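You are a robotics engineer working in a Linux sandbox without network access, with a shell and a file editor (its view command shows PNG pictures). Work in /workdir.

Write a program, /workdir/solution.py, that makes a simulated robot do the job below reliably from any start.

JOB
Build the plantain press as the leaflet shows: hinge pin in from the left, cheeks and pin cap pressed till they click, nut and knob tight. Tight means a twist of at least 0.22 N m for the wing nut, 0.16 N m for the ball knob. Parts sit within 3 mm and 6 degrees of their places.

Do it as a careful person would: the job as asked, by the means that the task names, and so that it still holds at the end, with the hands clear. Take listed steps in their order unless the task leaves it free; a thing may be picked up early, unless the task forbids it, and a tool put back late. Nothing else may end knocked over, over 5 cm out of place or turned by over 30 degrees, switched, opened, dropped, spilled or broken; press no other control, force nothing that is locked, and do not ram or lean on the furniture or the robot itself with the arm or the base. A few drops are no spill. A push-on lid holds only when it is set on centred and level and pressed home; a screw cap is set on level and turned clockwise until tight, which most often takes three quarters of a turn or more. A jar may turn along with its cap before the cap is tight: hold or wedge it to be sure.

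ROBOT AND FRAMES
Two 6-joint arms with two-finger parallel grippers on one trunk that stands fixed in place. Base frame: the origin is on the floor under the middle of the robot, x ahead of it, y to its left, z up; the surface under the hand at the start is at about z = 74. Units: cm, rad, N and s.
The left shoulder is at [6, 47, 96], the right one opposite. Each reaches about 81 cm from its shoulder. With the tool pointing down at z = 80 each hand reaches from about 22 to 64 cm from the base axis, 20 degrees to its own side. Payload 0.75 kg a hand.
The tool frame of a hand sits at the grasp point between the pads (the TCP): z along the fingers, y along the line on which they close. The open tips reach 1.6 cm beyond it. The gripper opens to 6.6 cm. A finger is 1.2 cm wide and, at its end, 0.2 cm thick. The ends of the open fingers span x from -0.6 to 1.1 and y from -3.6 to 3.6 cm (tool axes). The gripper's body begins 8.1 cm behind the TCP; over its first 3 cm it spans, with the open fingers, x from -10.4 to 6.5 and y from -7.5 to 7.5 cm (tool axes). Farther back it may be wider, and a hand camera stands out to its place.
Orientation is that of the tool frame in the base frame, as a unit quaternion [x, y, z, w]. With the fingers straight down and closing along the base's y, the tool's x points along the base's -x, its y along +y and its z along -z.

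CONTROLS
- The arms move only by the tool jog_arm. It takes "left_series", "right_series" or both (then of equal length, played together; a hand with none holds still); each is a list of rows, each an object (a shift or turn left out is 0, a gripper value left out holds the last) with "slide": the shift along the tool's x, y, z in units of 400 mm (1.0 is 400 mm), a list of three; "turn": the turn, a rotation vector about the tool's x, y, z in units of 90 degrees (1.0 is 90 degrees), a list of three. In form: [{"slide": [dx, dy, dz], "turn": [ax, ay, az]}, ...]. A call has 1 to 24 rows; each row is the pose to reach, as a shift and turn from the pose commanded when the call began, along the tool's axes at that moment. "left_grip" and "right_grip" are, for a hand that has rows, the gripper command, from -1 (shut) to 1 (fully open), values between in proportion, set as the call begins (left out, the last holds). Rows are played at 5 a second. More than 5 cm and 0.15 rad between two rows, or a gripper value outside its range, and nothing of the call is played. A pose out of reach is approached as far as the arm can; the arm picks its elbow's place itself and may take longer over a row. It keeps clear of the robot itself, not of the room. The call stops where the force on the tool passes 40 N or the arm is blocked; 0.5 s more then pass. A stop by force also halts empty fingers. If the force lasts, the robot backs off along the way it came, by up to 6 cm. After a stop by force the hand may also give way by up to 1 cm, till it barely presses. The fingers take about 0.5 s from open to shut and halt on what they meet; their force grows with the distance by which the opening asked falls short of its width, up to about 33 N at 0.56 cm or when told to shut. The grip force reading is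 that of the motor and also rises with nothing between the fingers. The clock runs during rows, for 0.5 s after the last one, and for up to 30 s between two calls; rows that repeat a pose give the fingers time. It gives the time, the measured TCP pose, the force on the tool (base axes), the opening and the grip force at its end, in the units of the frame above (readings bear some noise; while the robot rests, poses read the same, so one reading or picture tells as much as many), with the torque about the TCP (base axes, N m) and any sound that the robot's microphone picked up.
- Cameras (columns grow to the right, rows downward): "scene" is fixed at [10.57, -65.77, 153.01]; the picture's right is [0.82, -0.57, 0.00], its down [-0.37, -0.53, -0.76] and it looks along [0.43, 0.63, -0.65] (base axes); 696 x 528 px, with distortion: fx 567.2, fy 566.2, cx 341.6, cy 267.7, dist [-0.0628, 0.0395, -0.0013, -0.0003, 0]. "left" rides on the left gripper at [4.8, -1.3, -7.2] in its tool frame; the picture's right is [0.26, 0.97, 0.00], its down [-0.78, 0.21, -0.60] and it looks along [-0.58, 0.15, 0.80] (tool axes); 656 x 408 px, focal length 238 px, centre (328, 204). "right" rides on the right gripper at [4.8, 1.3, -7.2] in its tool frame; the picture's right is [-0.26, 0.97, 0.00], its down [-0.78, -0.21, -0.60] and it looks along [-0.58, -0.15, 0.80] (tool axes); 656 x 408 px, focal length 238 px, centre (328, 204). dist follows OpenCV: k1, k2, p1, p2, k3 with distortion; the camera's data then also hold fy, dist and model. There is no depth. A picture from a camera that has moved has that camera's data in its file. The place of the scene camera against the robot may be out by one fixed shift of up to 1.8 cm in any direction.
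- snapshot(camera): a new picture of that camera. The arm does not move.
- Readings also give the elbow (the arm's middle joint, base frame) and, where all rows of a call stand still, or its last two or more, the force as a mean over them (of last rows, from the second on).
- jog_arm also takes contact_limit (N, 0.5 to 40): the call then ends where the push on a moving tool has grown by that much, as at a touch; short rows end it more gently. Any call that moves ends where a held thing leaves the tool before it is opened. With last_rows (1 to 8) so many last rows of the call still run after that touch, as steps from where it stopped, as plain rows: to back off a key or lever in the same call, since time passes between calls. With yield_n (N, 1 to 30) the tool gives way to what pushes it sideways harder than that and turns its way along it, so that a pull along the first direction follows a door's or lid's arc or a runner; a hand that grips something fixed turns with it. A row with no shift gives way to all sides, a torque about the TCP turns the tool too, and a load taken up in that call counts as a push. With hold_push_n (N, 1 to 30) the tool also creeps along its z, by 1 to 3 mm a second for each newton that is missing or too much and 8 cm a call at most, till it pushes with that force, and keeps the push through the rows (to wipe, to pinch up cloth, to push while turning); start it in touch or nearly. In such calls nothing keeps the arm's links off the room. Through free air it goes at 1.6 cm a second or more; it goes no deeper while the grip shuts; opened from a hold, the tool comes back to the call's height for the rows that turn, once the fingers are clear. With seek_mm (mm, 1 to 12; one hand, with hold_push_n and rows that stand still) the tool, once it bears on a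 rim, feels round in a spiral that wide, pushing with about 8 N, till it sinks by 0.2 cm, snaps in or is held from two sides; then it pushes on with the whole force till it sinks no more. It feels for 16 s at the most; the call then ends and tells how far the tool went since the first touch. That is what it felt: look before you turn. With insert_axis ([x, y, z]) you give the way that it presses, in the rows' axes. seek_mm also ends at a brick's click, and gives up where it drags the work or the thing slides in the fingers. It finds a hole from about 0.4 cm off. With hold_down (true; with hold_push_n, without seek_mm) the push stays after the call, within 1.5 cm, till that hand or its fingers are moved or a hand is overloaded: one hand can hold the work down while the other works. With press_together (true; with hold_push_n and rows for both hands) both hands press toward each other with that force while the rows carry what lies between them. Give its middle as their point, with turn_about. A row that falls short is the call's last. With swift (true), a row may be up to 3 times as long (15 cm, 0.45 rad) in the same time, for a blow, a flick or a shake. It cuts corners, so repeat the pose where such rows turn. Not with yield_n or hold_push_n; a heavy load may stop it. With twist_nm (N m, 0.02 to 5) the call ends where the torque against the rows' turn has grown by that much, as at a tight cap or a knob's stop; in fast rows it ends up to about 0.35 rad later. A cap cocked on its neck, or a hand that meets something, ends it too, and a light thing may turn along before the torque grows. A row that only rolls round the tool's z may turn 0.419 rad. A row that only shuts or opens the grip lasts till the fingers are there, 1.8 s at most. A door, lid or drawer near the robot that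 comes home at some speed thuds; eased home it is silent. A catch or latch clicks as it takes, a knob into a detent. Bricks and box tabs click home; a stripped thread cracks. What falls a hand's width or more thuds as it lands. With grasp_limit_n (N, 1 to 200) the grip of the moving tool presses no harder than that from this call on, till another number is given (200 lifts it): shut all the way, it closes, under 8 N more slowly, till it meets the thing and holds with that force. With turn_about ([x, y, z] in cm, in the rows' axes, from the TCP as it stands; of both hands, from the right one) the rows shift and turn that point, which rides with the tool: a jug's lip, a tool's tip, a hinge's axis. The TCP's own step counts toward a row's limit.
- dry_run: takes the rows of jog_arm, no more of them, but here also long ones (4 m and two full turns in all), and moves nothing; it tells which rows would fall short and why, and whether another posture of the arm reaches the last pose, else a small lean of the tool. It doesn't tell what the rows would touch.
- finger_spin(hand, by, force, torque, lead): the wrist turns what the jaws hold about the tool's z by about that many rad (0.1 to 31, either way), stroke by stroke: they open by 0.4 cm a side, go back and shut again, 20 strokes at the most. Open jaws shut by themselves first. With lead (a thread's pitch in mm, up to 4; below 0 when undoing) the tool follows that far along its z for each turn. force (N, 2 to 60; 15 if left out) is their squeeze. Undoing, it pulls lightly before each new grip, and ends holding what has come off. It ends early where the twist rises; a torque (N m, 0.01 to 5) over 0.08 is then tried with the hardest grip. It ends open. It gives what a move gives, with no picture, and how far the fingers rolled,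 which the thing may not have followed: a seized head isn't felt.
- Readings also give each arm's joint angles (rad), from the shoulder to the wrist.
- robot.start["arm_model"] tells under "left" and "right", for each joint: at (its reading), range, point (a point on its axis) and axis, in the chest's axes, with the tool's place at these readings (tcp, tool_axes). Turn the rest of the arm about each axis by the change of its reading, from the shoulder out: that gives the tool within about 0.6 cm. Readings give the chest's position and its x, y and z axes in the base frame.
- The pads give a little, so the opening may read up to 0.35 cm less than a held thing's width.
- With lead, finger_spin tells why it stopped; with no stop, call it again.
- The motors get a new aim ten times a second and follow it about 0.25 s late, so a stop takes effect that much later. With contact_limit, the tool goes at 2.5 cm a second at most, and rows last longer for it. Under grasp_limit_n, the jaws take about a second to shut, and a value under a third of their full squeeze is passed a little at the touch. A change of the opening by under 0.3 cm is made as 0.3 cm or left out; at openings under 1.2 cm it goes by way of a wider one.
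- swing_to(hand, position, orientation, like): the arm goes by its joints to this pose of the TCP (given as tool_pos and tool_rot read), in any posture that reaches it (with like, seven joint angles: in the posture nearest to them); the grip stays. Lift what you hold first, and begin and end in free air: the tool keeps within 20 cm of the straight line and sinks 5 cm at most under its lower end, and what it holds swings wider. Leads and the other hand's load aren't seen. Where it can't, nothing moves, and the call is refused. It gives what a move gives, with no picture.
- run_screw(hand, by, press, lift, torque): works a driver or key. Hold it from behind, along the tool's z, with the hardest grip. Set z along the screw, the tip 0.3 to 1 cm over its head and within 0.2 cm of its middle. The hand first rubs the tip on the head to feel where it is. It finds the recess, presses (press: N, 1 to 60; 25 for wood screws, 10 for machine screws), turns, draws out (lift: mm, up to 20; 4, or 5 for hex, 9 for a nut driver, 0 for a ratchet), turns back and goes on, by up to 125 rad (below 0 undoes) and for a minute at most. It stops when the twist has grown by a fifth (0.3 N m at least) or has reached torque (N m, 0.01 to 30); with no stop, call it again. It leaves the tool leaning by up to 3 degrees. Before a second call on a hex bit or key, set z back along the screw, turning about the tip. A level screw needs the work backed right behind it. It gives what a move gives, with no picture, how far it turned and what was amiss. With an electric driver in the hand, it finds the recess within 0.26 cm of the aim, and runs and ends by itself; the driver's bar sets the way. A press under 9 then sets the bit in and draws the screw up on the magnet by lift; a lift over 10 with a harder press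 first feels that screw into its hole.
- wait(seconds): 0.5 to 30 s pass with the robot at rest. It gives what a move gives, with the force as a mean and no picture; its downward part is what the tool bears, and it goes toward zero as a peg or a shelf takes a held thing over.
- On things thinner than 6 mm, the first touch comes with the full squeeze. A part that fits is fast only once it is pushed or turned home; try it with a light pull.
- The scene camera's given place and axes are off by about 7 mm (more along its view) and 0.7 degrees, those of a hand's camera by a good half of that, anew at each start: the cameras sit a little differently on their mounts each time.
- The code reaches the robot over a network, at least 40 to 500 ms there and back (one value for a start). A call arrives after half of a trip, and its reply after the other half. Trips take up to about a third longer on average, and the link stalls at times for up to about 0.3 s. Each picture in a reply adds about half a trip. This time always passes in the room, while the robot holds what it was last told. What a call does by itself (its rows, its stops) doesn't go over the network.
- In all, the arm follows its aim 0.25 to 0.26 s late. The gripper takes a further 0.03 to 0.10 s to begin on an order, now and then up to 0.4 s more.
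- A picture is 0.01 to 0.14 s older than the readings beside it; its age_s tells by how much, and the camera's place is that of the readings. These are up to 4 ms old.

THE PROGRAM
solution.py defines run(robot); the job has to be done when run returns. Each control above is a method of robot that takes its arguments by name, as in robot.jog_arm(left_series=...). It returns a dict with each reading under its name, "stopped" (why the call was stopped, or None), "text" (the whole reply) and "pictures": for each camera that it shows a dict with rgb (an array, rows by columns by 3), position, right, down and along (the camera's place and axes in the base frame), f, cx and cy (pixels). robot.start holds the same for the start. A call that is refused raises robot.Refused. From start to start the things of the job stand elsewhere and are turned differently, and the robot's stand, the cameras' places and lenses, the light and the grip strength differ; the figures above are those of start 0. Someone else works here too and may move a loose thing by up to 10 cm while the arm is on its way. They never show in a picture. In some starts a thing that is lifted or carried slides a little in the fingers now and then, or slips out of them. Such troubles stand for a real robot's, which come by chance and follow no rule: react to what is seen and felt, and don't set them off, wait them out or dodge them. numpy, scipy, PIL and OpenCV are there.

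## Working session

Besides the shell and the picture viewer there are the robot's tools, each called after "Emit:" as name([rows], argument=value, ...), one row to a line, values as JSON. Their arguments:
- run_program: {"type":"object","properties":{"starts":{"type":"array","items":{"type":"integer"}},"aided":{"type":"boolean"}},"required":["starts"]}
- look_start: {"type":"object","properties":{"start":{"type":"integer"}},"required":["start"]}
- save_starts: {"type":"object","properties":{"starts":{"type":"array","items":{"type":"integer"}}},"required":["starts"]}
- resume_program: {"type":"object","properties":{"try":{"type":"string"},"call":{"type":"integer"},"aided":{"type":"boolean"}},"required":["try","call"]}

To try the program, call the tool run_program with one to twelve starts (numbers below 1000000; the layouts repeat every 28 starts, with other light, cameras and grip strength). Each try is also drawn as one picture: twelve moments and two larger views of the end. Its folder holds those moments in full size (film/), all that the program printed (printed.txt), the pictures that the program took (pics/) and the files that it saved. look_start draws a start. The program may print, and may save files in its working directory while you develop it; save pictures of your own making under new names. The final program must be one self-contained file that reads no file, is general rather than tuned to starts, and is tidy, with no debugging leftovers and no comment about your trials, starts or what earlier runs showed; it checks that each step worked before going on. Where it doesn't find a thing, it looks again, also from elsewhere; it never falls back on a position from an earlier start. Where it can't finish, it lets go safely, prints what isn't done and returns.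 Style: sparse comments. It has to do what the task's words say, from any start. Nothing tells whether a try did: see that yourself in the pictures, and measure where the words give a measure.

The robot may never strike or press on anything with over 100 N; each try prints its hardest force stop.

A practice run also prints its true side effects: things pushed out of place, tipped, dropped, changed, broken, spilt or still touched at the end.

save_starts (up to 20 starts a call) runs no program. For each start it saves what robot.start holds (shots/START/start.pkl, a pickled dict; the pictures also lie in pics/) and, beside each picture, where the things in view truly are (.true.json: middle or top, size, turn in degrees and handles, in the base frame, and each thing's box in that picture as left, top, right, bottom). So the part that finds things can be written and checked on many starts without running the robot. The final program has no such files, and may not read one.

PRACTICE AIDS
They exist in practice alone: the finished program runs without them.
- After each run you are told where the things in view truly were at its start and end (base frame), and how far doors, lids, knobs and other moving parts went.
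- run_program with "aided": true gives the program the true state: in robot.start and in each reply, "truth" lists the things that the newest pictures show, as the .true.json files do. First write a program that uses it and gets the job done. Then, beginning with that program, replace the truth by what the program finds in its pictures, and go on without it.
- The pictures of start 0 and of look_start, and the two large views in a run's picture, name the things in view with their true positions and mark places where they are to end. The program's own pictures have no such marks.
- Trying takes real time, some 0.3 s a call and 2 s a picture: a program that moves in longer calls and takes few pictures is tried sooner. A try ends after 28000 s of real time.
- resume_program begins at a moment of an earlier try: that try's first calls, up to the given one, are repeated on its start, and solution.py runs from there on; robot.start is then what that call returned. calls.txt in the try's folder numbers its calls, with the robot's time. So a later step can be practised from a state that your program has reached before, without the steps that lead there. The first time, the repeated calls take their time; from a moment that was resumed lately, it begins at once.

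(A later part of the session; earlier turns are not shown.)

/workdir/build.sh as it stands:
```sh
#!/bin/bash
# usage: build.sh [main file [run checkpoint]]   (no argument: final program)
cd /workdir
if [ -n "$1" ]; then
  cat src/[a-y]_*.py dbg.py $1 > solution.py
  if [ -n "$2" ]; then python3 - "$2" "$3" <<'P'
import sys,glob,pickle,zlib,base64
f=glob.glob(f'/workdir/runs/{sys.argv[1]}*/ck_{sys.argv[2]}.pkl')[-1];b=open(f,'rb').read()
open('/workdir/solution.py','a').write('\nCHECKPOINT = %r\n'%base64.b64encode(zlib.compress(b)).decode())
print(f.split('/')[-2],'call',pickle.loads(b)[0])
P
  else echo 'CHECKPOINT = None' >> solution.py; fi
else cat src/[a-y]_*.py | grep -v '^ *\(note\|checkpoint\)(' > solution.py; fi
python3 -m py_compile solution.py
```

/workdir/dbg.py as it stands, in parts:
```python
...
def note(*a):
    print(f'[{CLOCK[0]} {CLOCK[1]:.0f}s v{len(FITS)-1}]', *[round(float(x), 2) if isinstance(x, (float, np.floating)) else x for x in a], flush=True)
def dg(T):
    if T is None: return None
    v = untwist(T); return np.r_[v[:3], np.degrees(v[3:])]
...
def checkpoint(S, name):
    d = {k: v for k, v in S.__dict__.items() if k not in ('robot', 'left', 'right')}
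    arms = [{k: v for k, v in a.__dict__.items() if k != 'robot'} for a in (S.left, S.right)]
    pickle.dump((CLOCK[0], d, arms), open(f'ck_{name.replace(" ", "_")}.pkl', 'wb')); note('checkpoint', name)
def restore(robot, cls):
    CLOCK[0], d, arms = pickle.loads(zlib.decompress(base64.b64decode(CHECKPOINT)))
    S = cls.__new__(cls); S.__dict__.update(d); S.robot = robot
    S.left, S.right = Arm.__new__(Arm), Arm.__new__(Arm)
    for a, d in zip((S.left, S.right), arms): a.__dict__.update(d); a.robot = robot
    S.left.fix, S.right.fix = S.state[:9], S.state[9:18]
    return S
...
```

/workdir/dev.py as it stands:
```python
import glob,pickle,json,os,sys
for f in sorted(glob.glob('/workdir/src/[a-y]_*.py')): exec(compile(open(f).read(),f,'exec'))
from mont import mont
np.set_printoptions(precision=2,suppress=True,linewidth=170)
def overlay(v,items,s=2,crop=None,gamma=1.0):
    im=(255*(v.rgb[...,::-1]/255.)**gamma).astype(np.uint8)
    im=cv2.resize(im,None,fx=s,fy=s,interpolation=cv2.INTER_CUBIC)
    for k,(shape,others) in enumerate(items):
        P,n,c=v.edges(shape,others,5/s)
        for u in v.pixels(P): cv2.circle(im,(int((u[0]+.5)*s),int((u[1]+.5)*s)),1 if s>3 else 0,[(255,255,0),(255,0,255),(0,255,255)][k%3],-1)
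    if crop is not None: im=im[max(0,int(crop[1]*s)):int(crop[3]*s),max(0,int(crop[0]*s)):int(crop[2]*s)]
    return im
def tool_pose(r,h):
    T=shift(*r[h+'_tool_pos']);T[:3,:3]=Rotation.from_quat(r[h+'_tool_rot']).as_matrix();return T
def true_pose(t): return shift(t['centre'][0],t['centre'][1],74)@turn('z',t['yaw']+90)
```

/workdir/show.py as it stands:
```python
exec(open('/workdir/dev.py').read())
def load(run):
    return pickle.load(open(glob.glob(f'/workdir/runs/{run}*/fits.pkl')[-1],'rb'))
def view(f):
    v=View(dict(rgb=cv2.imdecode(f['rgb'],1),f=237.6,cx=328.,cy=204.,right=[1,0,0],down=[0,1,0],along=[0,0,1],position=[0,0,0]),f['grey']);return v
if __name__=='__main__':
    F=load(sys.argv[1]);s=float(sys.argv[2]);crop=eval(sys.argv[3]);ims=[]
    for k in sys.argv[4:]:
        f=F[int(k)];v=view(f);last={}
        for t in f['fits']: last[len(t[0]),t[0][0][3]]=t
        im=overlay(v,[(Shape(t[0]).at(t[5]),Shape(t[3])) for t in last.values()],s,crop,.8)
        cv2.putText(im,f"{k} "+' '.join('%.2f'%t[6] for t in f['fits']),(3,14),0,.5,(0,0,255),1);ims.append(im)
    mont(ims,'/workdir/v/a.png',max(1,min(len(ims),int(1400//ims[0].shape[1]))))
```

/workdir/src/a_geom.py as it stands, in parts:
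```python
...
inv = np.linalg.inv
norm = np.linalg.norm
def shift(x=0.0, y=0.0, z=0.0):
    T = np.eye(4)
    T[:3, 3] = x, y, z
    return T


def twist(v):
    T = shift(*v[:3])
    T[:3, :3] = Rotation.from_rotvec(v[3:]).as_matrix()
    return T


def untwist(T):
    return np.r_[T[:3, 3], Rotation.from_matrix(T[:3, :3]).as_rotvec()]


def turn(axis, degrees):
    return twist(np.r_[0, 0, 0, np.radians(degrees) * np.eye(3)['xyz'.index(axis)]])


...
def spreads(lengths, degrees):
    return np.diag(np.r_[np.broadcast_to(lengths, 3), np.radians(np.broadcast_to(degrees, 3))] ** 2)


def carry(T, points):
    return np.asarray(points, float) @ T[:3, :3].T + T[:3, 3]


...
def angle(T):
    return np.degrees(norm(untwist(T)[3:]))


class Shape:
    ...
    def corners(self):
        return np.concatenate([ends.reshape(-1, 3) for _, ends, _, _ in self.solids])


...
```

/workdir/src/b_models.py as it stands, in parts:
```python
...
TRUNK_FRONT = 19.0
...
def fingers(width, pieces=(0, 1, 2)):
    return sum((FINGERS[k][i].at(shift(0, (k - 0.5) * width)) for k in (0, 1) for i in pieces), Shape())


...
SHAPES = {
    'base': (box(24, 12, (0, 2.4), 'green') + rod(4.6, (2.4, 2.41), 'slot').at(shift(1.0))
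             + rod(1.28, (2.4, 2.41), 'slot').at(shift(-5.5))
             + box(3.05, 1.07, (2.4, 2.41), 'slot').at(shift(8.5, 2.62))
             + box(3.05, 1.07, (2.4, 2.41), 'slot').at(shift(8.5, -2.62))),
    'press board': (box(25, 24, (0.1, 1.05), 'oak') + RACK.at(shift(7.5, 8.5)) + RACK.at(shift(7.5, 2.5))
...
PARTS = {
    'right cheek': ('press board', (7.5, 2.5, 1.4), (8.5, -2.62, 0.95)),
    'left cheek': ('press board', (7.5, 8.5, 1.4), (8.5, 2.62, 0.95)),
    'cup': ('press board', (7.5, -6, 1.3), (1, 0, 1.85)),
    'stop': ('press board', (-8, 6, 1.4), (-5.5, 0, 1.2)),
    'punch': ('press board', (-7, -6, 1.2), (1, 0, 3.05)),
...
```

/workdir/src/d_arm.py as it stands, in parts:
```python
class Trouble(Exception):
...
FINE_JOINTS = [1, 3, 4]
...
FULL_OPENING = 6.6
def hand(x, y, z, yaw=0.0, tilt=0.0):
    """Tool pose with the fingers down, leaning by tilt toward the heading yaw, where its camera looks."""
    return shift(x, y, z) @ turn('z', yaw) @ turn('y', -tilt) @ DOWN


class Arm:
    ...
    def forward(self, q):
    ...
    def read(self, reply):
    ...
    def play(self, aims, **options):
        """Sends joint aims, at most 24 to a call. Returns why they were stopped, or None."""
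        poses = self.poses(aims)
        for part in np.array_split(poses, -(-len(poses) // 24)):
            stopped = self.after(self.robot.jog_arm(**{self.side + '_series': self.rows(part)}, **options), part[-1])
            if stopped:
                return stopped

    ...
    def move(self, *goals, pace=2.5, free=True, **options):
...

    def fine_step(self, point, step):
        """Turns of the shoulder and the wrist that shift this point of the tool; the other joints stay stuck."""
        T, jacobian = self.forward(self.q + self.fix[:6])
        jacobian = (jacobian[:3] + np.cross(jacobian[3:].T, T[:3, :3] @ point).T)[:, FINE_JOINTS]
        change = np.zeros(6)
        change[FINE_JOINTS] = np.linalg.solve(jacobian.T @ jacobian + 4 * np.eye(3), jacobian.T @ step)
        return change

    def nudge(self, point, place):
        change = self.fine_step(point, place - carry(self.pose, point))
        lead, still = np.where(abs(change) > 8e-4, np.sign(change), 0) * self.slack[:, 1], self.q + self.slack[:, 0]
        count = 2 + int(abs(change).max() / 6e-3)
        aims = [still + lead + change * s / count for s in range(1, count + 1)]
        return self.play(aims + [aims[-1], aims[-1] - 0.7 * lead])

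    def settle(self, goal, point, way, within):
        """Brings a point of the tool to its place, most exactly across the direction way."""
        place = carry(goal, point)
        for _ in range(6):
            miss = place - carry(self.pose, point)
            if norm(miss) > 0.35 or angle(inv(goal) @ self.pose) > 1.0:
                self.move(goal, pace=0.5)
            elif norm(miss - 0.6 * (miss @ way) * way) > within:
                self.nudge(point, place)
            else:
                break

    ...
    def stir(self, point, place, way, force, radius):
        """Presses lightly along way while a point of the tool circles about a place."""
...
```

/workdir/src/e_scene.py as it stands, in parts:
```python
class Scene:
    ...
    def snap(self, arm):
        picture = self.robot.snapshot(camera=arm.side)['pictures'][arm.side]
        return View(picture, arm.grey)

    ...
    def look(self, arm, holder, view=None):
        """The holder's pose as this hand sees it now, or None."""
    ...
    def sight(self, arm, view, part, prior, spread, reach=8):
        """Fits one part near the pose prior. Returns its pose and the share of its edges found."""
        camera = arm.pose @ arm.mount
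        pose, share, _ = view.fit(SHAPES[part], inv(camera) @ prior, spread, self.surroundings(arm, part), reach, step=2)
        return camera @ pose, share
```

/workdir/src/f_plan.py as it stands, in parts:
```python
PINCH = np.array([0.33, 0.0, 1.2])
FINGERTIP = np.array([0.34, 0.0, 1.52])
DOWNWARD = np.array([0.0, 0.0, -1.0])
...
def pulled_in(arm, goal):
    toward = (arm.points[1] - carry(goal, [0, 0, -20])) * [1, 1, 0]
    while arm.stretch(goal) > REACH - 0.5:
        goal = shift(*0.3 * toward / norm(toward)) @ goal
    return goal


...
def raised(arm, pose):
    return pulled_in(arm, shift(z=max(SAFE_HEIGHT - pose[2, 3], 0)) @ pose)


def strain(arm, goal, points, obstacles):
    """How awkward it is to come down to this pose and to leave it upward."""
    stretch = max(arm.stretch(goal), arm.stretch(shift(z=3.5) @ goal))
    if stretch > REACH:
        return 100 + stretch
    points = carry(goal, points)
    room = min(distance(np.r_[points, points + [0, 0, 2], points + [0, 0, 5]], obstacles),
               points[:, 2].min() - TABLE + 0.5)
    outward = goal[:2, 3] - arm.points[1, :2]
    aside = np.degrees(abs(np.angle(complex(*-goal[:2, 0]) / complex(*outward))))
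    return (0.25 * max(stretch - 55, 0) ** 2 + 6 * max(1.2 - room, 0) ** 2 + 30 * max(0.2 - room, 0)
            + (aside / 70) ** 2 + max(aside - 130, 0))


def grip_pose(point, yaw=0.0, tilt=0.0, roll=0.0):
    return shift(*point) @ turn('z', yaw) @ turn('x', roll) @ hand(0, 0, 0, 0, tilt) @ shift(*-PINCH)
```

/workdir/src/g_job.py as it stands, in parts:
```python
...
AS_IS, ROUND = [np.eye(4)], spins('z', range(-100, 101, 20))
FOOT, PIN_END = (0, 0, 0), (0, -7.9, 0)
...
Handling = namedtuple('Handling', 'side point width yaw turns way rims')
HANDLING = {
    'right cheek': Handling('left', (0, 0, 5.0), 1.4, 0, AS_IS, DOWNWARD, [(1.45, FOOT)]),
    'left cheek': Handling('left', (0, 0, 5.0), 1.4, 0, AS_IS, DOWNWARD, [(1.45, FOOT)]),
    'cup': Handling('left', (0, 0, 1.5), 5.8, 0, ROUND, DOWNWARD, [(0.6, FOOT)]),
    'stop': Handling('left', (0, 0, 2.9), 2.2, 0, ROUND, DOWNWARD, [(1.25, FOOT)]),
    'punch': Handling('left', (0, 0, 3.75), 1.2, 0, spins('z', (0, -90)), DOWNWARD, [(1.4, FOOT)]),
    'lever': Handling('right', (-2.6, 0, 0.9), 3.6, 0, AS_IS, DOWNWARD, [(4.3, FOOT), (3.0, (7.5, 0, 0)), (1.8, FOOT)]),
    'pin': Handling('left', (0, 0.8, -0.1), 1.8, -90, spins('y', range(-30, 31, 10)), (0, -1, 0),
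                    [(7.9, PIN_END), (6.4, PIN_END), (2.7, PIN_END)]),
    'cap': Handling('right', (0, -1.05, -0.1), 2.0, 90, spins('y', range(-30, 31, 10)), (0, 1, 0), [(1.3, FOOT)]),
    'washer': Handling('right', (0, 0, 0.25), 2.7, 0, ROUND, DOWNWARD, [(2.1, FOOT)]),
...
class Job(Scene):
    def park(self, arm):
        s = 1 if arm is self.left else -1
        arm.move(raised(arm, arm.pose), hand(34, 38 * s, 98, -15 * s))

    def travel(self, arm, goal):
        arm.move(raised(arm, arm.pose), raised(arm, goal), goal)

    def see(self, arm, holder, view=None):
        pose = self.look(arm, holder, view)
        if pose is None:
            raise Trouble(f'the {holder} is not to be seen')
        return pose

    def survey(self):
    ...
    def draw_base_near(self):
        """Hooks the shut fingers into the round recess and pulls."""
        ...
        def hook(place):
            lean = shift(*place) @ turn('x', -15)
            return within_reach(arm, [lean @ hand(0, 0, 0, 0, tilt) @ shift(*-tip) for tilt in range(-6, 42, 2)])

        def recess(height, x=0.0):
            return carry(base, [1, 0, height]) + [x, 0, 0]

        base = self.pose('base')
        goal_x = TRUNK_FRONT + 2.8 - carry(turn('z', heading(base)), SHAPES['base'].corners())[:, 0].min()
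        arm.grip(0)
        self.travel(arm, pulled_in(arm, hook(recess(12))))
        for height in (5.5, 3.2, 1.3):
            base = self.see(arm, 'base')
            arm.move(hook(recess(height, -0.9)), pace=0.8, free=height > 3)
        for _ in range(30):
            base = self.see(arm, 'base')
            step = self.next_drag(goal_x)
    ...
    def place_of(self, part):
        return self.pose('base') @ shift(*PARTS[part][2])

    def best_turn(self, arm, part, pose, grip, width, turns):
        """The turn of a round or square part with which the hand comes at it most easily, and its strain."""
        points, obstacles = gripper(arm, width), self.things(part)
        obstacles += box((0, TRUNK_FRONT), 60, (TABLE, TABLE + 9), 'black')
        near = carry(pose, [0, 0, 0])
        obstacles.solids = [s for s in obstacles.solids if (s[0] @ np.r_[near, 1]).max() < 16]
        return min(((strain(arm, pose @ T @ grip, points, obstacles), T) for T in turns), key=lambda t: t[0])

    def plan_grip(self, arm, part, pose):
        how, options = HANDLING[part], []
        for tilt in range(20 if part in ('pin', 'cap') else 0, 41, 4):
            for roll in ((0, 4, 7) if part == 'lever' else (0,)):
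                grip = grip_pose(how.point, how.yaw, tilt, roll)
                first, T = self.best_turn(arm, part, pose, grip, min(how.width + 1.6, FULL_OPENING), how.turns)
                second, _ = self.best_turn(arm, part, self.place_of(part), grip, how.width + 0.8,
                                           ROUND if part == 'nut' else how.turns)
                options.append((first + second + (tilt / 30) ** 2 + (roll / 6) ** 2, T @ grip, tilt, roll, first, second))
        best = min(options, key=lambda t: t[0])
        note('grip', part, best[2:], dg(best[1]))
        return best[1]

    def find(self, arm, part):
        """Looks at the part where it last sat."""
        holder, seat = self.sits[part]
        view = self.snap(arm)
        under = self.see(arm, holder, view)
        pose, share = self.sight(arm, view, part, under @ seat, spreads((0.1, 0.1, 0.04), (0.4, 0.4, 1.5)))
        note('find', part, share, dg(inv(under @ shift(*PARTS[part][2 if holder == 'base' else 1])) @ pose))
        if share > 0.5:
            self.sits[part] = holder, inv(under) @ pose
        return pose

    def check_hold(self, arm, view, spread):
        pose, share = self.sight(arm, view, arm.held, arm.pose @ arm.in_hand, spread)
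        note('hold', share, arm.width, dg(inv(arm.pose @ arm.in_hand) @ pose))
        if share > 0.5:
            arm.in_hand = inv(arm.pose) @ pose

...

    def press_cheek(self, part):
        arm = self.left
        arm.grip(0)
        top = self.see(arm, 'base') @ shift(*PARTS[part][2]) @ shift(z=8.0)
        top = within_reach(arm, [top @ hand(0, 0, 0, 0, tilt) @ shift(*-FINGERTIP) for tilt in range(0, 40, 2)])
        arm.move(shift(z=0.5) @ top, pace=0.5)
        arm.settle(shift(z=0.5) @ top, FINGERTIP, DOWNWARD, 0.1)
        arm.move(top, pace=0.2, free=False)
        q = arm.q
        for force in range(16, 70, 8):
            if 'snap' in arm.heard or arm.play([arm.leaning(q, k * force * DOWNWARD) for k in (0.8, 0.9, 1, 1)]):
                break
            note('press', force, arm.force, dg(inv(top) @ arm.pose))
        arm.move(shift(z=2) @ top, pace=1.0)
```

View /workdir/v/a.png

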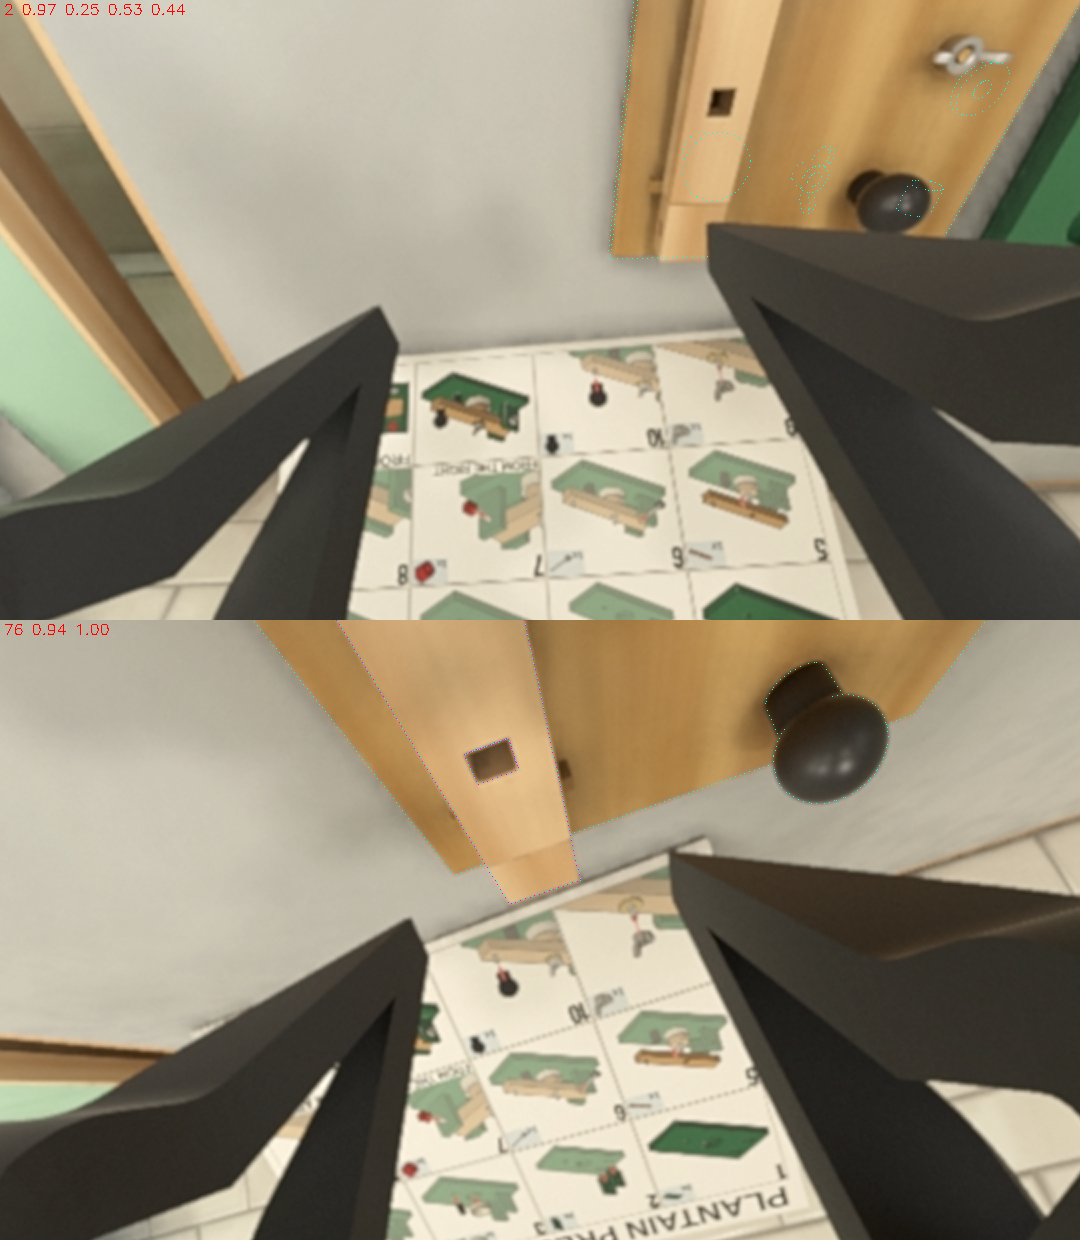

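```bash
cd /workdir && python3 - <<'P'
s=open('src/a_geom.py').read()
s=s.replace('''def carry(T, points):''','''def moved_spread(spread, T):
    """The covariance of a frame's pose, for a second frame T that is fixed in it."""
    back = T[:3, :3].T
    A = np.block([[back, back @ np.cross(np.eye(3), T[:3, 3]).T], [np.zeros((3, 3)), back]])
    return A @ spread @ A.T


def carry(T, points):''')
open('src/a_geom.py','w').write(s)

s=open('src/d_arm.py').read()
a=s.index("    def fine_step(");b=s.index("    def settle(")
s=s[:a]+'''    def swings(self, point):
        """How a point of the tool moves with each joint."""
        T, jacobian = self.forward(self.q + self.fix[:6])
        return jacobian[:3] + np.cross(jacobian[3:].T, T[:3, :3] @ point).T

    def fine_step(self, point, step):
        """Turns of the shoulder and the wrist that shift this point of the tool; the other joints stay stuck."""
        jacobian, change = self.swings(point)[:, FINE_JOINTS], np.zeros(6)
        change[FINE_JOINTS] = np.linalg.solve(jacobian.T @ jacobian + 4 * np.eye(3), jacobian.T @ step)
        return change

    def creep(self, change):
        lead, still = np.where(abs(change) > 8e-4, np.sign(change), 0) * self.slack[:, 1], self.q + self.slack[:, 0]
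        count = 2 + int(abs(change).max() / 6e-3)
        aims = [still + lead + change * s / count for s in range(1, count + 1)]
        return self.play(aims + [aims[-1], aims[-1] - 0.7 * lead])

'''+s[b:]
s=s.replace('''            elif norm(miss - 0.6 * (miss @ way) * way) > within:
                self.nudge(point, place)''','''            elif norm(miss - 0.7 * (miss @ way) * way / (way @ way)) > within:
                self.creep(self.fine_step(point, miss))''')
open('src/d_arm.py','w').write(s)

s=open('src/f_plan.py').read()
s=s.replace("max(aside - 130, 0)","max(aside - 160, 0)")
open('src/f_plan.py','w').write(s)

s=open('src/g_job.py').read()
s=s.replace("goal_x = TRUNK_FRONT + 2.8","goal_x = TRUNK_FRONT + 5.5")
s=s.replace("Handling('right', (-2.6, 0, 0.9)","Handling('left', (-0.3, 0, 0.8)")
s=s.replace("[(1.45, FOOT)]","[(1.5, FOOT)]").replace("[(1.25, FOOT)]","[(1.3, FOOT)]")
a=s.index("    def plan_grip(");b=s.index("    def find(")
s=s[:a]+'''    def plan_grip(self, arm, part, pose, place, turns):
        how, options = HANDLING[part], []
        for tilt in range(20 if part in ('pin', 'cap') else 0, 41, 4):
            grip = grip_pose(how.point, how.yaw, tilt)
            first, T = self.best_turn(arm, part, pose, grip, min(how.width + 1.6, FULL_OPENING), how.turns)
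            second, _ = self.best_turn(arm, part, place, grip, how.width + 0.8, turns)
            options.append((first + second + (tilt / 30) ** 2, T @ grip, tilt, first, second))
        best = min(options, key=lambda t: t[0])
        note('grip', part, *best[2:], dg(best[1]))
        return best[1]

'''+s[b:]
a=s.index("    def check_hold(");b=s.index("    def press_cheek(")
s=s[:a]+'''    def check_hold(self, arm, view, fresh=False):
        """Measures where the part sits in the fingers. Once gripped, it mostly swivels between the pads."""
        give, fits = spreads(0.15, 3) if fresh else spreads((0.1, 0.03, 0.1), (0.4, 2.5, 0.4)), []
        for swivel in (0, 5, -5, 11, -11, 19, -19):
            held = turn('y', swivel) @ shift(*-PINCH) @ arm.in_hand
            pose, share = self.sight(arm, view, arm.held, arm.pose @ shift(*PINCH) @ held, moved_spread(give, held), 12)
            fits.append((share - 0.005 * abs(swivel), pose))
            if share > 0.8:
                break
        share, pose = max(fits, key=lambda t: t[0])
        note('hold', share, len(fits), arm.width, dg(inv(arm.pose @ arm.in_hand) @ pose))
        if share > 0.5:
            arm.in_hand = inv(arm.pose) @ pose

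    def pick(self, arm, part, place, turns):
        how = HANDLING[part]
        other = self.left if arm is self.right else self.right
        if abs(other.pose[1, 3]) < 33 and not other.held:
            self.park(other)
        holder, seat = self.sits[part]
        pose = self.pose(holder) @ seat
        grip = self.plan_grip(arm, part, pose, place, turns)
        top = SHAPES[part].corners()[:, 2].max() - how.point[2] + 1.0
        arm.grip(min(how.width + 1.6, FULL_OPENING), 1)
        self.travel(arm, pulled_in(arm, shift(z=top + 4) @ pose @ grip))
        arm.move(pulled_in(arm, shift(z=top + 0.4) @ self.find(arm, part) @ grip), pace=1.2)
        pose = self.find(arm, part)
        arm.move(pulled_in(arm, shift(z=top) @ pose @ grip), pose @ grip, pace=0.8)
        arm.settle(pose @ grip, PINCH, DOWNWARD, 0.09)
        pose = self.find(arm, part)
        note('at grip', dg(inv(pose @ grip) @ arm.pose))
        arm.grip(0, 5)
        arm.held, arm.in_hand = part, inv(arm.pose) @ pose
        del self.sits[part]
        note('width', arm.width)
        arm.move(shift(z=1.0) @ arm.pose, shift(z=2.5) @ arm.pose, pulled_in(arm, shift(z=6) @ arm.pose), pace=0.7, free=False)
        self.check_hold(arm, self.snap(arm), fresh=True)

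    def aim_part(self, arm, seat):
        """Looks at the held part and the base; returns the tool's pose that puts the part in its seat."""
        view = self.snap(arm)
        self.check_hold(arm, view)
        return self.see(arm, 'base', view) @ seat @ inv(arm.in_hand)

    def pass_over(self, part, seat):
        """The right hand lays a part on the base, where the left one reaches it."""
        arm = self.right
        self.pick(arm, part, self.pose('base') @ seat, AS_IS)
        self.travel(arm, pulled_in(arm, shift(z=9) @ self.pose('base') @ seat @ inv(arm.in_hand)))
        for height in (4.5, 1.0, -0.1):
            arm.move(shift(z=height) @ self.aim_part(arm, seat), pace=0.7, free=height > 0)
        self.let_go(arm)

    def insert(self, part, short=0.0):
        """Carries the held part over and feeds it in, up to a distance short of its seat."""
        how = HANDLING[part]
        arm = getattr(self, how.side)
        _, T = self.best_turn(arm, part, self.place_of(part), inv(arm.in_hand), how.width + 0.8,
                              ROUND if part == 'nut' else how.turns)
        seat, way = shift(*PARTS[part][2]) @ T, self.pose('base')[:3, :3] @ how.way

        def back(distance):
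            return shift(*-distance * way) @ goal

        def tip():
            return carry(arm.in_hand, point)

        def to_go():
            return (carry(goal, tip()) - carry(arm.pose, tip())) @ way

        def err():
            return dg(inv(goal @ arm.in_hand @ shift(*point)) @ arm.pose @ arm.in_hand @ shift(*point))

        goal, first = self.pose('base') @ seat @ inv(arm.in_hand), how.rims[0][0]
        self.travel(arm, pulled_in(arm, shift(z=2) @ back(first + 1.5)))
        goal = self.aim_part(arm, seat)
        arm.move(back(first + 1.0), pace=0.8)
        for rim, point in how.rims:
            for attempt in range(8):
                goal = self.aim_part(arm, seat)
                # One joint alone makes the last move, for joints that stick don't keep in step.
                stroke = np.eye(6)[1] if abs(way[2]) > 0.5 else arm.fine_step(tip(), way)
                stroke /= arm.swings(tip()) @ stroke @ way
                slant = arm.swings(tip()) @ stroke
                arm.move(shift(*-0.25 * slant) @ back(rim + 0.05), pace=0.4, free=rim == first and not attempt)
                goal = self.aim_part(arm, seat)
                arm.settle(shift(*-0.25 * slant) @ back(rim), tip(), slant, 0.05)
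                note('over', rim, err(), 'at rim', err()[:3] + (goal @ arm.in_hand)[:3, :3].T @ slant * (to_go() - rim))
                arm.creep(stroke * (to_go() - rim + 0.45))
                goal = self.aim_part(arm, seat)
                note('probe', err(), arm.force)
                if to_go() > rim - 0.17:
                    arm.stir(tip(), carry(goal, tip()), way, 2, 0.3)
                    goal = self.aim_part(arm, seat)
                    note('stir', err(), arm.force)
                if to_go() < rim - 0.17:
                    break
                arm.move(shift(*-0.5 * way) @ arm.pose, pace=0.4, free=False)
            else:
                raise Trouble(f'the {part} does not go in')
        arm.move(back(short - 0.1), pace=0.3, free=False)
        goal = self.aim_part(arm, seat)
        note('down', err(), arm.force)
        return arm

    def let_go(self, arm):
        part, pose = arm.held, arm.pose @ arm.in_hand
        arm.grip(min(arm.width + 1.0, FULL_OPENING))
        arm.held, self.sits[part] = None, ('base', inv(self.pose('base')) @ pose)
        clear = carry(pose, SHAPES[part].corners())[:, 2].max() - carry(arm.pose, FINGERTIP)[2]
        arm.move(pulled_in(arm, shift(z=clear + 1.5) @ arm.pose), pace=0.8)
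        self.find(arm, part)

    def fetch(self, part):
        how = HANDLING[part]
        self.pick(getattr(self, how.side), part, self.place_of(part), ROUND if part == 'nut' else how.turns)

'''+s[b:]
open('src/g_job.py','w').write(s)
P
cat > m2.py <<'P'
def main(robot):
    S=Job(robot);S.survey()
    S.draw_base_near();checkpoint(S,'drag')
    for p in ('right cheek','left cheek','cup','stop','punch','lever'):
        S.left.heard=''
        if p=='lever':S.pass_over(p,shift(-10.2,4.8,2.45)@turn('z',90));checkpoint(S,'relay')
        S.fetch(p);checkpoint(S,'got '+p);arm=S.insert(p,.2*('cheek' in p));S.let_go(arm)
        if 'cheek' in p:S.press_cheek(p)
        checkpoint(S,p)
P
./build.sh m2.py; python3 - <<'P'
exec(open('/workdir/dev.py').read())
T=twist(np.array([1,2,3,.3,.2,-.5]));e=np.array([.001,.002,-.001,.003,.001,.002])
print(untwist(inv(T)@twist(e)@T)*1e3, np.sqrt(np.diag(moved_spread(np.outer(e,e),T)))*1e3)
P
```

```text
[ 1.17 -3.25  5.39  1.62  2.8   1.89] [1.16 3.24 5.4  1.62 2.8  1.89]
```

Emit:
run_program(starts=[0])

```text
start 0: the program ran to its end; ended at 373 s after 208 calls; force stops 0; side effects: press lever is still touched; picture: runs/030_start0/film.png
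truly, at the start (base frame, cm): press base middle [58.1, 11.1, 75.2], turned -87.0 degrees; lever stop middle [44.3, 41.8, 77.7], turned -89.0 degrees; cup mould middle [60.1, 30.2, 76.6], turned -89.0 degrees; punch middle [45.6, 29.9, 78.8], turned -89.0 degrees; press lever middle [48.5, -17.2, 78.1], turned -92.0 degrees; hinge pin middle [51.8, 38.9, 76.8], turned 1.0 degrees; thick washer middle [41.1, -8.4, 76.3], turned -92.0 degrees; hinge cheek middle [59.8, 44.7, 79.4], turned -89.0 degrees; hinge cheek middle [59.9, 38.7, 79.4], turned -89.0 degrees; pin cap middle [41.3, -1.9, 76.2], turned -2.0 degrees; wing nut middle [49.3, -3.7, 76.3], turned -92.0 degrees; ball knob middle [56.7, -5.4, 77.7], turned -92.0 degrees; press board middle [52.5, 36.0, 75.4], turned -89.0 degrees; lever board middle [49.1, -9.7, 75.4], turned -92.0 degrees
truly, at the end (base frame, cm): press base middle [37.1, 10.7, 75.2], turned -89.0 degrees; lever stop middle [31.6, 10.6, 77.5], turned -149.0 degrees; cup mould middle [38.1, 10.6, 77.1], turned -109.0 degrees; punch middle [38.2, 10.6, 80.6], turned -179.0 degrees; press lever middle [28.6, 13.3, 87.3], turned 2.0 degrees; hinge pin middle [51.7, 38.9, 76.8], turned 1.0 degrees; thick washer middle [41.1, -8.4, 76.3], turned -92.0 degrees; hinge cheek middle [45.5, 13.4, 79.0], turned -90.0 degrees; hinge cheek middle [45.6, 8.2, 79.0], turned -89.0 degrees; pin cap middle [41.3, -1.9, 76.2], turned -2.0 degrees; wing nut middle [49.3, -3.7, 76.3], turned -92.0 degrees; ball knob middle [56.7, -5.4, 77.7], turned -92.0 degrees; press board middle [52.3, 36.1, 75.4], turned -89.0 degrees; lever board middle [49.1, -9.7, 75.4], turned -92.0 degrees
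eckpoint stop
[168 292s v57] grip punch 0 0.11 0.35 [  0.33   0.     4.95   0.   180.     0.  ]
[172 301s v58] find punch 0.95 [ 0.   -0.01  0.01  0.07 -0.15  0.15]
[174 304s v59] find punch 0.9 [ 0.   -0.02  0.02  0.07 -0.26  0.36]
[176 307s v60] find punch 0.89 [ 0.01 -0.02  0.02  0.05 -0.36  0.41]
[176 307s v60] at grip [ 0.03 -0.03 -0.01  0.04  0.3  -0.26]
[177 310s v60] width 1.09
[179 313s v61] hold 0.88 1 1.09 [-0.08 -0.11  0.03  0.35  0.13 -0.09]
[179 313s v61] checkpoint got punch
[182 322s v62] hold 0.85 1 1.09 [ 0.01 -0.    0.04  0.05 -0.38 -0.  ]
[184 325s v63] hold 0.94 1 1.09 [-0.   -0.    0.01 -0.03 -0.05 -0.01]
[186 327s v64] hold 0.9 1 1.09 [-0.   -0.01  0.01 -0.05 -0.09 -0.01]
[186 327s v64] over 1.4 [ 0.12  0.09  1.77  0.29 -0.37 -0.04] at rim [0.03 0.01 1.4 ]
[188 330s v65] hold 0.87 1 1.09 [ 0.    0.01 -0.01  0.09  0.03 -0.01]
[188 330s v65] probe [-0.24 -0.14  0.6  -0.46  0.82 -0.1 ] [ 0.5 -1.  -0.5]
[190 332s v66] hold 0.87 1 1.09 [-0.01 -0.01  0.02 -0.09  0.2  -0.02]
[190 332s v66] down [ 0.14  0.09  0.1   0.    0.09 -0.01] [-1.  -0.8  4.6]
[193 338s v67] find punch 0.82 [  0.05  -0.12   0.09  -0.19  -0.17 -89.9 ]
[193 338s v67] checkpoint punch
[195 345s v67] grip lever 28 0.24 5.93 [ -0.57   0.     2.01   0.   152.     0.  ]
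[198 351s v68] find lever 1.0 [-0.02 -0.    0.02 -0.03  0.03 -0.06]
[200 353s v69] find lever 1.0 [-0.03 -0.    0.03 -0.03 -0.01 -0.11]
[202 357s v70] find lever 0.99 [-0.02 -0.01  0.03  0.04  0.09 -0.16]
[202 357s v70] at grip [ 0.14  0.08  0.22  0.36 -0.1  -0.38]
[203 359s v70] width 3.57
[205 363s v71] hold 1.0 1 3.57 [ 0.03  0.02 -0.    0.13 -0.54  0.15]
[208 372s v72] hold 0.88 1 3.57 [-0.05  0.    0.01 -0.1  -0.05  0.01]
Traceback (most recent call last):
  File "solution.py", line 1059, in run
    try: main(Spy(robot))
         ~~~~^^^^^^^^^^^^
  File "solution.py", line 1067, in main
    if p=='lever':S.pass_over(p,shift(-10.2,4.8,2.45)@turn('z',90));checkpoint(S,'relay')
                  ~~~~~~~~~~~^^^^^^^^^^^^^^^^^^^^^^^^^^^^^^^^^^^^^^
  File "solution.py", line 927, in pass_over
    arm.move(shift(z=height) @ self.aim_part(arm, seat), pace=0.7, free=height > 0)
                               ~~~~~~~~~~~~~^^^^^^^^^^^
  File "solution.py", line 919, in aim_part
    return self.see(arm, 'base', view) @ seat @ inv(arm.in_hand)
           ~~~~~~~~^^^^^^^^^^^^^^^^^^^
  File "solution.py", line 782, in see
    raise Trouble(f'the {holder} is not to be seen')
<run_path>.Trouble: the base is not to be seen
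```

```bash
cd /workdir && grep -E 'over|probe|stir|down|press |at grip' runs/030_start0/printed.txt | sed -n '2,32p' | cut -c1-130; python3 show.py 030 1 None 71 72
```

```text
[48 88s v18] at grip [ 0.18  0.06 -0.04 -0.09 -0.16 -0.03]
[64 117s v22] over 1.5 [ 0.08 -0.09  1.77 -0.32 -0.26 -0.18] at rim [ 0.02 -0.03  1.5 ]
[66 119s v23] probe [ 0.02  0.04  1.27  0.23 -0.04 -0.31] [-3.   4.  -0.6]
[68 122s v24] down [ 0.07 -0.03  0.12  0.17  0.04 -0.17] [ 3.9 -3.   3. ]
[76 135s v26] press 16 [ 0.6 -1.  12.7] [-0.09 -0.2  -0.31  0.44 -0.48 -0.13]
[77 136s v26] press 24 [ 2.8 -2.4 21.1] [-0.04 -0.03 -0.2   0.21 -0.25 -0.13]
[86 152s v29] at grip [ 0.15  0.03 -0.06 -0.12 -0.01 -0.63]
[99 176s v33] over 1.5 [ 0.12 -0.08  1.81 -0.04 -0.03  0.08] at rim [ 0.04 -0.01  1.5 ]
[101 178s v34] probe [0.   0.02 1.11 0.39 0.4  0.03] [-1.4  0.8 -1.9]
[103 181s v35] down [ 0.1  -0.06  0.16  0.29 -0.02  0.04] [ 4.6 -3.7  1. ]
[111 194s v37] press 16 [ 4.  -3.3 13.7] [-0.1  -0.16 -0.37  0.19 -0.31 -0.11]
[112 196s v37] press 24 [ 2.5 -2.5 19.4] [-0.09 -0.16 -0.36  0.19 -0.32  0.01]
[113 197s v37] press 32 [ 2.1 -1.8 26.7] [-0.1  -0.09 -0.26  0.07 -0.2  -0.11]
[124 217s v40] at grip [-0.05  0.   -0.16 -0.03 -0.39 -0.45]
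[135 238s v44] over 0.6 [ 0.11 -0.02  0.9  -0.02 -0.5  -0.08] at rim [0.02 0.04 0.6 ]
[137 240s v45] probe [-0.09  0.05  0.21  0.45  0.35 -0.2 ] [-0.5 -0.1 -1.1]
[139 242s v46] down [ 0.01 -0.07  0.01 -0.17 -0.52 -0.04] [ 0.1 -0.3  3. ]
[150 262s v50] at grip [-0.07  0.03 -0.14  0.01 -0.17  0.22]
[161 283s v54] over 1.3 [ 0.09  0.01  1.47  0.06  0.48 -0.03] at rim [0.02 0.01 1.3 ]
[163 285s v55] probe [-0.13  0.03  1.08  0.12  0.75 -0.07] [-2.4  4.2  0.1]
[165 288s v56] down [ 0.01  0.03  0.04  0.11 -0.33 -0.02] [ 1.8 -3.1  2.4]
[176 307s v60] at grip [ 0.03 -0.03 -0.01  0.04  0.3  -0.26]
[186 327s v64] over 1.4 [ 0.12  0.09  1.77  0.29 -0.37 -0.04] at rim [0.03 0.01 1.4 ]
[188 330s v65] probe [-0.24 -0.14  0.6  -0.46  0.82 -0.1 ] [ 0.5 -1.  -0.5]
[190 332s v66] down [ 0.14  0.09  0.1   0.    0.09 -0.01] [-1.  -0.8  4.6]
[202 357s v70] at grip [ 0.14  0.08  0.22  0.36 -0.1  -0.38]
    if p=='lever':S.pass_over(p,shift(-10.2,4.8,2.45)@turn('z',90));checkpoint(S,'relay')
  File "solution.py", line 927, in pass_over
```

View /workdir/v/a.png

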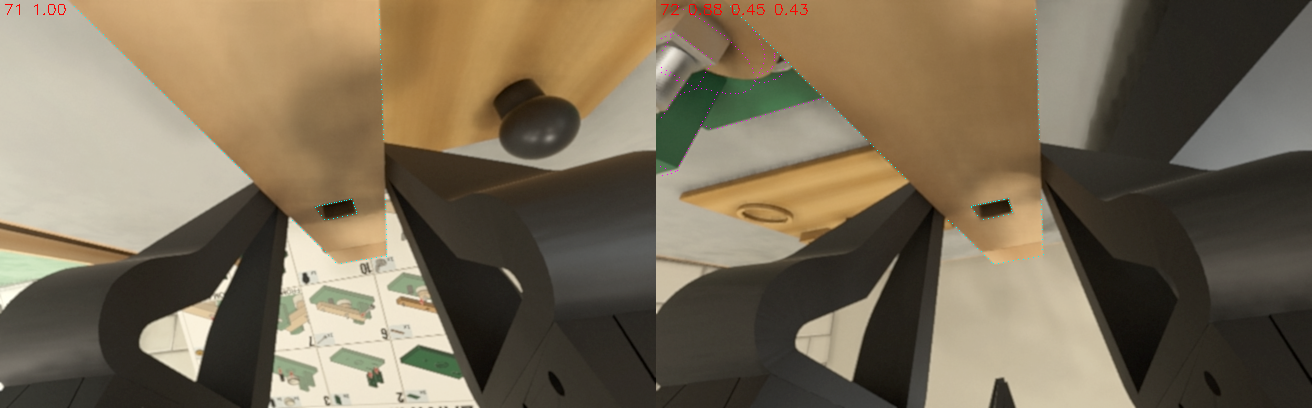

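```bash
cd /workdir && python3 - <<'P'
s=open('src/g_job.py').read()
a=s.index("    def pass_over(");b=s.index("    def insert(")
s=s[:a]+'''    def clear_way(self, arm):
        other = self.left if arm is self.right else self.right
        if abs(other.pose[1, 3]) < 33 and not other.held:
            self.park(other)

    def pass_over(self, part, seat):
        """The right hand lays a part on the base, where the left one reaches it."""
        arm = self.right
        self.clear_way(arm)
        for height in (14, 9):
            self.travel(arm, pulled_in(arm, shift(z=height) @ self.pose('base') @ seat @ hand(-3, 0, 0, 0, 15)))
            note(dg(self.see(arm, 'base')))
        self.pick(arm, part, self.pose('base') @ seat, AS_IS)
        self.travel(arm, pulled_in(arm, shift(z=9) @ self.pose('base') @ seat @ inv(arm.in_hand)))
        for height in (4.5, 1.0, -0.1):
            view = self.snap(arm)
            self.check_hold(arm, view)
            note(dg(self.look(arm, 'base', view)))
            arm.move(shift(z=height) @ self.pose('base') @ seat @ inv(arm.in_hand), pace=0.7, free=height > 0)
        self.let_go(arm)

'''+s[b:]
s=s.replace('''        other = self.left if arm is self.right else self.right
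        if abs(other.pose[1, 3]) < 33 and not other.held:
            self.park(other)
        holder, seat''','''        self.clear_way(arm)
        holder, seat''')
s=s.replace("arm.move(raised(arm, arm.pose), raised(arm, goal), goal)","""if norm((goal - arm.pose)[:2, 3]) < 4 and angle(inv(goal) @ arm.pose) < 15:
            arm.move(goal)
        else:
            arm.move(raised(arm, arm.pose), raised(arm, goal), goal)""")
open('src/g_job.py','w').write(s)
P
cat > m3.py <<'P'
def main(robot):
    S=restore(robot,Job);p='lever'
    S.pass_over(p,shift(-10.2,4.8,2.45)@turn('z',90));checkpoint(S,'relay')
    S.fetch(p);checkpoint(S,'got '+p);arm=S.insert(p);S.let_go(arm)
    checkpoint(S,p)
P
./build.sh m3.py 030 punch
```

```text
030_start0 call 193
```

Emit:
resume_program(try="030_start0", call=193)

```text
start 0: the program ran to its end; ended at 488 s after 79 calls; force stops 0; side effects: none; picture: runs/031_start0/film.png
truly, at the start (base frame, cm): press base middle [58.1, 11.1, 75.2], turned -87.0 degrees; lever stop middle [44.3, 41.8, 77.7], turned -89.0 degrees; cup mould middle [60.1, 30.2, 76.6], turned -89.0 degrees; punch middle [45.6, 29.9, 78.8], turned -89.0 degrees; press lever middle [48.5, -17.2, 78.1], turned -92.0 degrees; hinge pin middle [51.8, 38.9, 76.8], turned 1.0 degrees; thick washer middle [41.1, -8.4, 76.3], turned -92.0 degrees; hinge cheek middle [59.8, 44.7, 79.4], turned -89.0 degrees; hinge cheek middle [59.9, 38.7, 79.4], turned -89.0 degrees; pin cap middle [41.3, -1.9, 76.2], turned -2.0 degrees; wing nut middle [49.3, -3.7, 76.3], turned -92.0 degrees; ball knob middle [56.7, -5.4, 77.7], turned -92.0 degrees; press board middle [52.5, 36.0, 75.4], turned -89.0 degrees; lever board middle [49.1, -9.7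, 75.4], turned -92.0 degrees
truly, at the end (base frame, cm): press base middle [37.1, 10.7, 75.2], turned -89.0 degrees; lever stop middle [31.6, 10.6, 77.5], turned -149.0 degrees; cup mould middle [38.1, 10.6, 77.1], turned -109.0 degrees; punch middle [38.0, 10.7, 80.5], turned -179.0 degrees; press lever middle [35.9, 10.7, 81.8], turned -89.0 degrees; thick washer middle [41.1, -8.4, 76.3], turned -92.0 degrees; hinge cheek middle [45.5, 13.4, 79.0], turned -90.0 degrees; hinge cheek middle [45.6, 8.2, 79.0], turned -89.0 degrees; pin cap middle [41.3, -1.9, 76.2], turned -2.0 degrees; lever board middle [49.1, -9.7, 75.4], turned -92.0 degrees; press board middle [52.3, 36.1, 75.4], turned -89.0 degrees
8  0.25]
[210 376s v4] width 3.57
[212 379s v5] hold 0.99 1 3.57 [ 0.03  0.02 -0.    0.95 -0.05  0.05]
[215 388s v6] hold 0.99 1 3.57 [-0.04  0.    0.   -0.09  0.01  0.03]
[215 388s v6] [37.74 10.26 73.88  0.17  0.15  1.05]
[217 392s v7] hold 1.0 1 3.57 [-0.01 -0.    0.   -0.06  0.    0.01]
[217 392s v7] [37.77 10.21 73.93  0.19  0.08  0.77]
[219 395s v8] hold 0.97 1 3.57 [-0.01 -0.    0.01 -0.07  0.04 -0.07]
[219 395s v8] [37.61 10.05 73.99  0.29 -0.53  0.19]
[223 402s v9] find lever 1.0 [-11.18   4.77  -3.58  -0.11   0.33  90.19]
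[223 402s v9] checkpoint relay
[225 411s v9] grip lever 0 7.43 5.1 [  0.03   0.     2.     0.   180.     0.  ]
[229 421s v10] find lever 1.0 [-11.18   4.79  -3.57  -0.05   0.26  90.3 ]
[231 424s v11] find lever 1.0 [-11.18   4.78  -3.55  -0.03   0.26  90.33]
[233 427s v12] find lever 0.95 [-11.18   4.76  -3.53  -0.09   0.28  90.33]
[233 427s v12] at grip [-0.01 -0.04 -0.09 -0.11  0.27 -0.14]
[234 430s v12] width 3.57
[236 433s v13] hold 0.94 1 3.57 [-0.03 -0.04  0.02 -0.25  0.13 -0.07]
[236 433s v13] checkpoint got lever
[239 442s v14] hold 0.95 1 3.57 [ 0.01 -0.   -0.02 -0.06  0.09  0.08]
[241 445s v15] hold 0.96 1 3.57 [-0.01  0.    0.01  0.    0.05  0.05]
[243 447s v16] hold 0.97 1 3.57 [-0.   -0.    0.   -0.01  0.01 -0.  ]
[244 449s v16] over 4.3 [ 0.03 -0.03  4.53 -0.05 -0.15 -0.12] at rim [-0.   0.   4.3]
[246 451s v17] hold 0.98 1 3.57 [ 0.   -0.    0.    0.   -0.04 -0.01]
[246 451s v17] probe [-0.07  0.06  3.94  0.57  0.36 -0.08] [-0.8 -0.4 -1.4]
[247 451s v18] hold 0.98 1 3.57 [-0.   -0.    0.   -0.01 -0.01  0.  ]
[249 454s v19] hold 0.98 1 3.57 [-0.01  0.    0.01 -0.    0.05  0.01]
[254 462s v19] over 3.0 [ 0.06 -0.    3.3  -0.04 -0.31  0.  ] at rim [0.01 0.05 3.  ]
[256 464s v20] hold 0.99 1 3.57 [-0.   -0.    0.01 -0.01  0.   -0.  ]
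[256 464s v20] probe [-0.    0.    2.66  0.3   0.02 -0.06] [ 2.1 -1.8 -0.5]
[257 464s v21] hold 0.98 1 3.57 [-0.   -0.    0.   -0.   -0.01 -0.01]
[259 467s v22] hold 0.99 1 3.57 [-0.   -0.01  0.01 -0.03 -0.08 -0.17]
[265 477s v22] over 1.8 [-0.01  0.01  2.03  0.16  0.   -0.17] at rim [-0.05  0.06  1.8 ]
[267 479s v23] hold 0.99 1 3.57 [ 0.01  0.01 -0.01  0.02 -0.14  0.08]
[267 479s v23] probe [-0.23  0.09  1.46  0.97  0.35 -0.37] [-3.5  3.  -2.3]
[269 482s v24] hold 0.98 1 3.57 [-0.03 -0.01  0.01  0.03 -0.1  -0.1 ]
[269 482s v24] down [ 0.01 -0.07  0.01  0.39  0.09 -0.04] [-1.5  2.3  0.6]
[272 487s v25] find lever 0.97 [-0.01 -0.06  0.05  0.11 -0.09  0.04]
[272 487s v25] checkpoint lever
```

```bash
cd /workdir && tail -2 runs/031_start0/calls.txt
cat > m3.py <<'P'
def main(robot):
    S=restore(robot,Job);p='pin'
    S.fetch(p);checkpoint(S,'got '+p);arm=S.insert(p)
    checkpoint(S,p)
P
./build.sh m3.py 031 lever
```

```text
271 487.1 s jog_arm
272 487.4 s snapshot
031_start0 call 272
```

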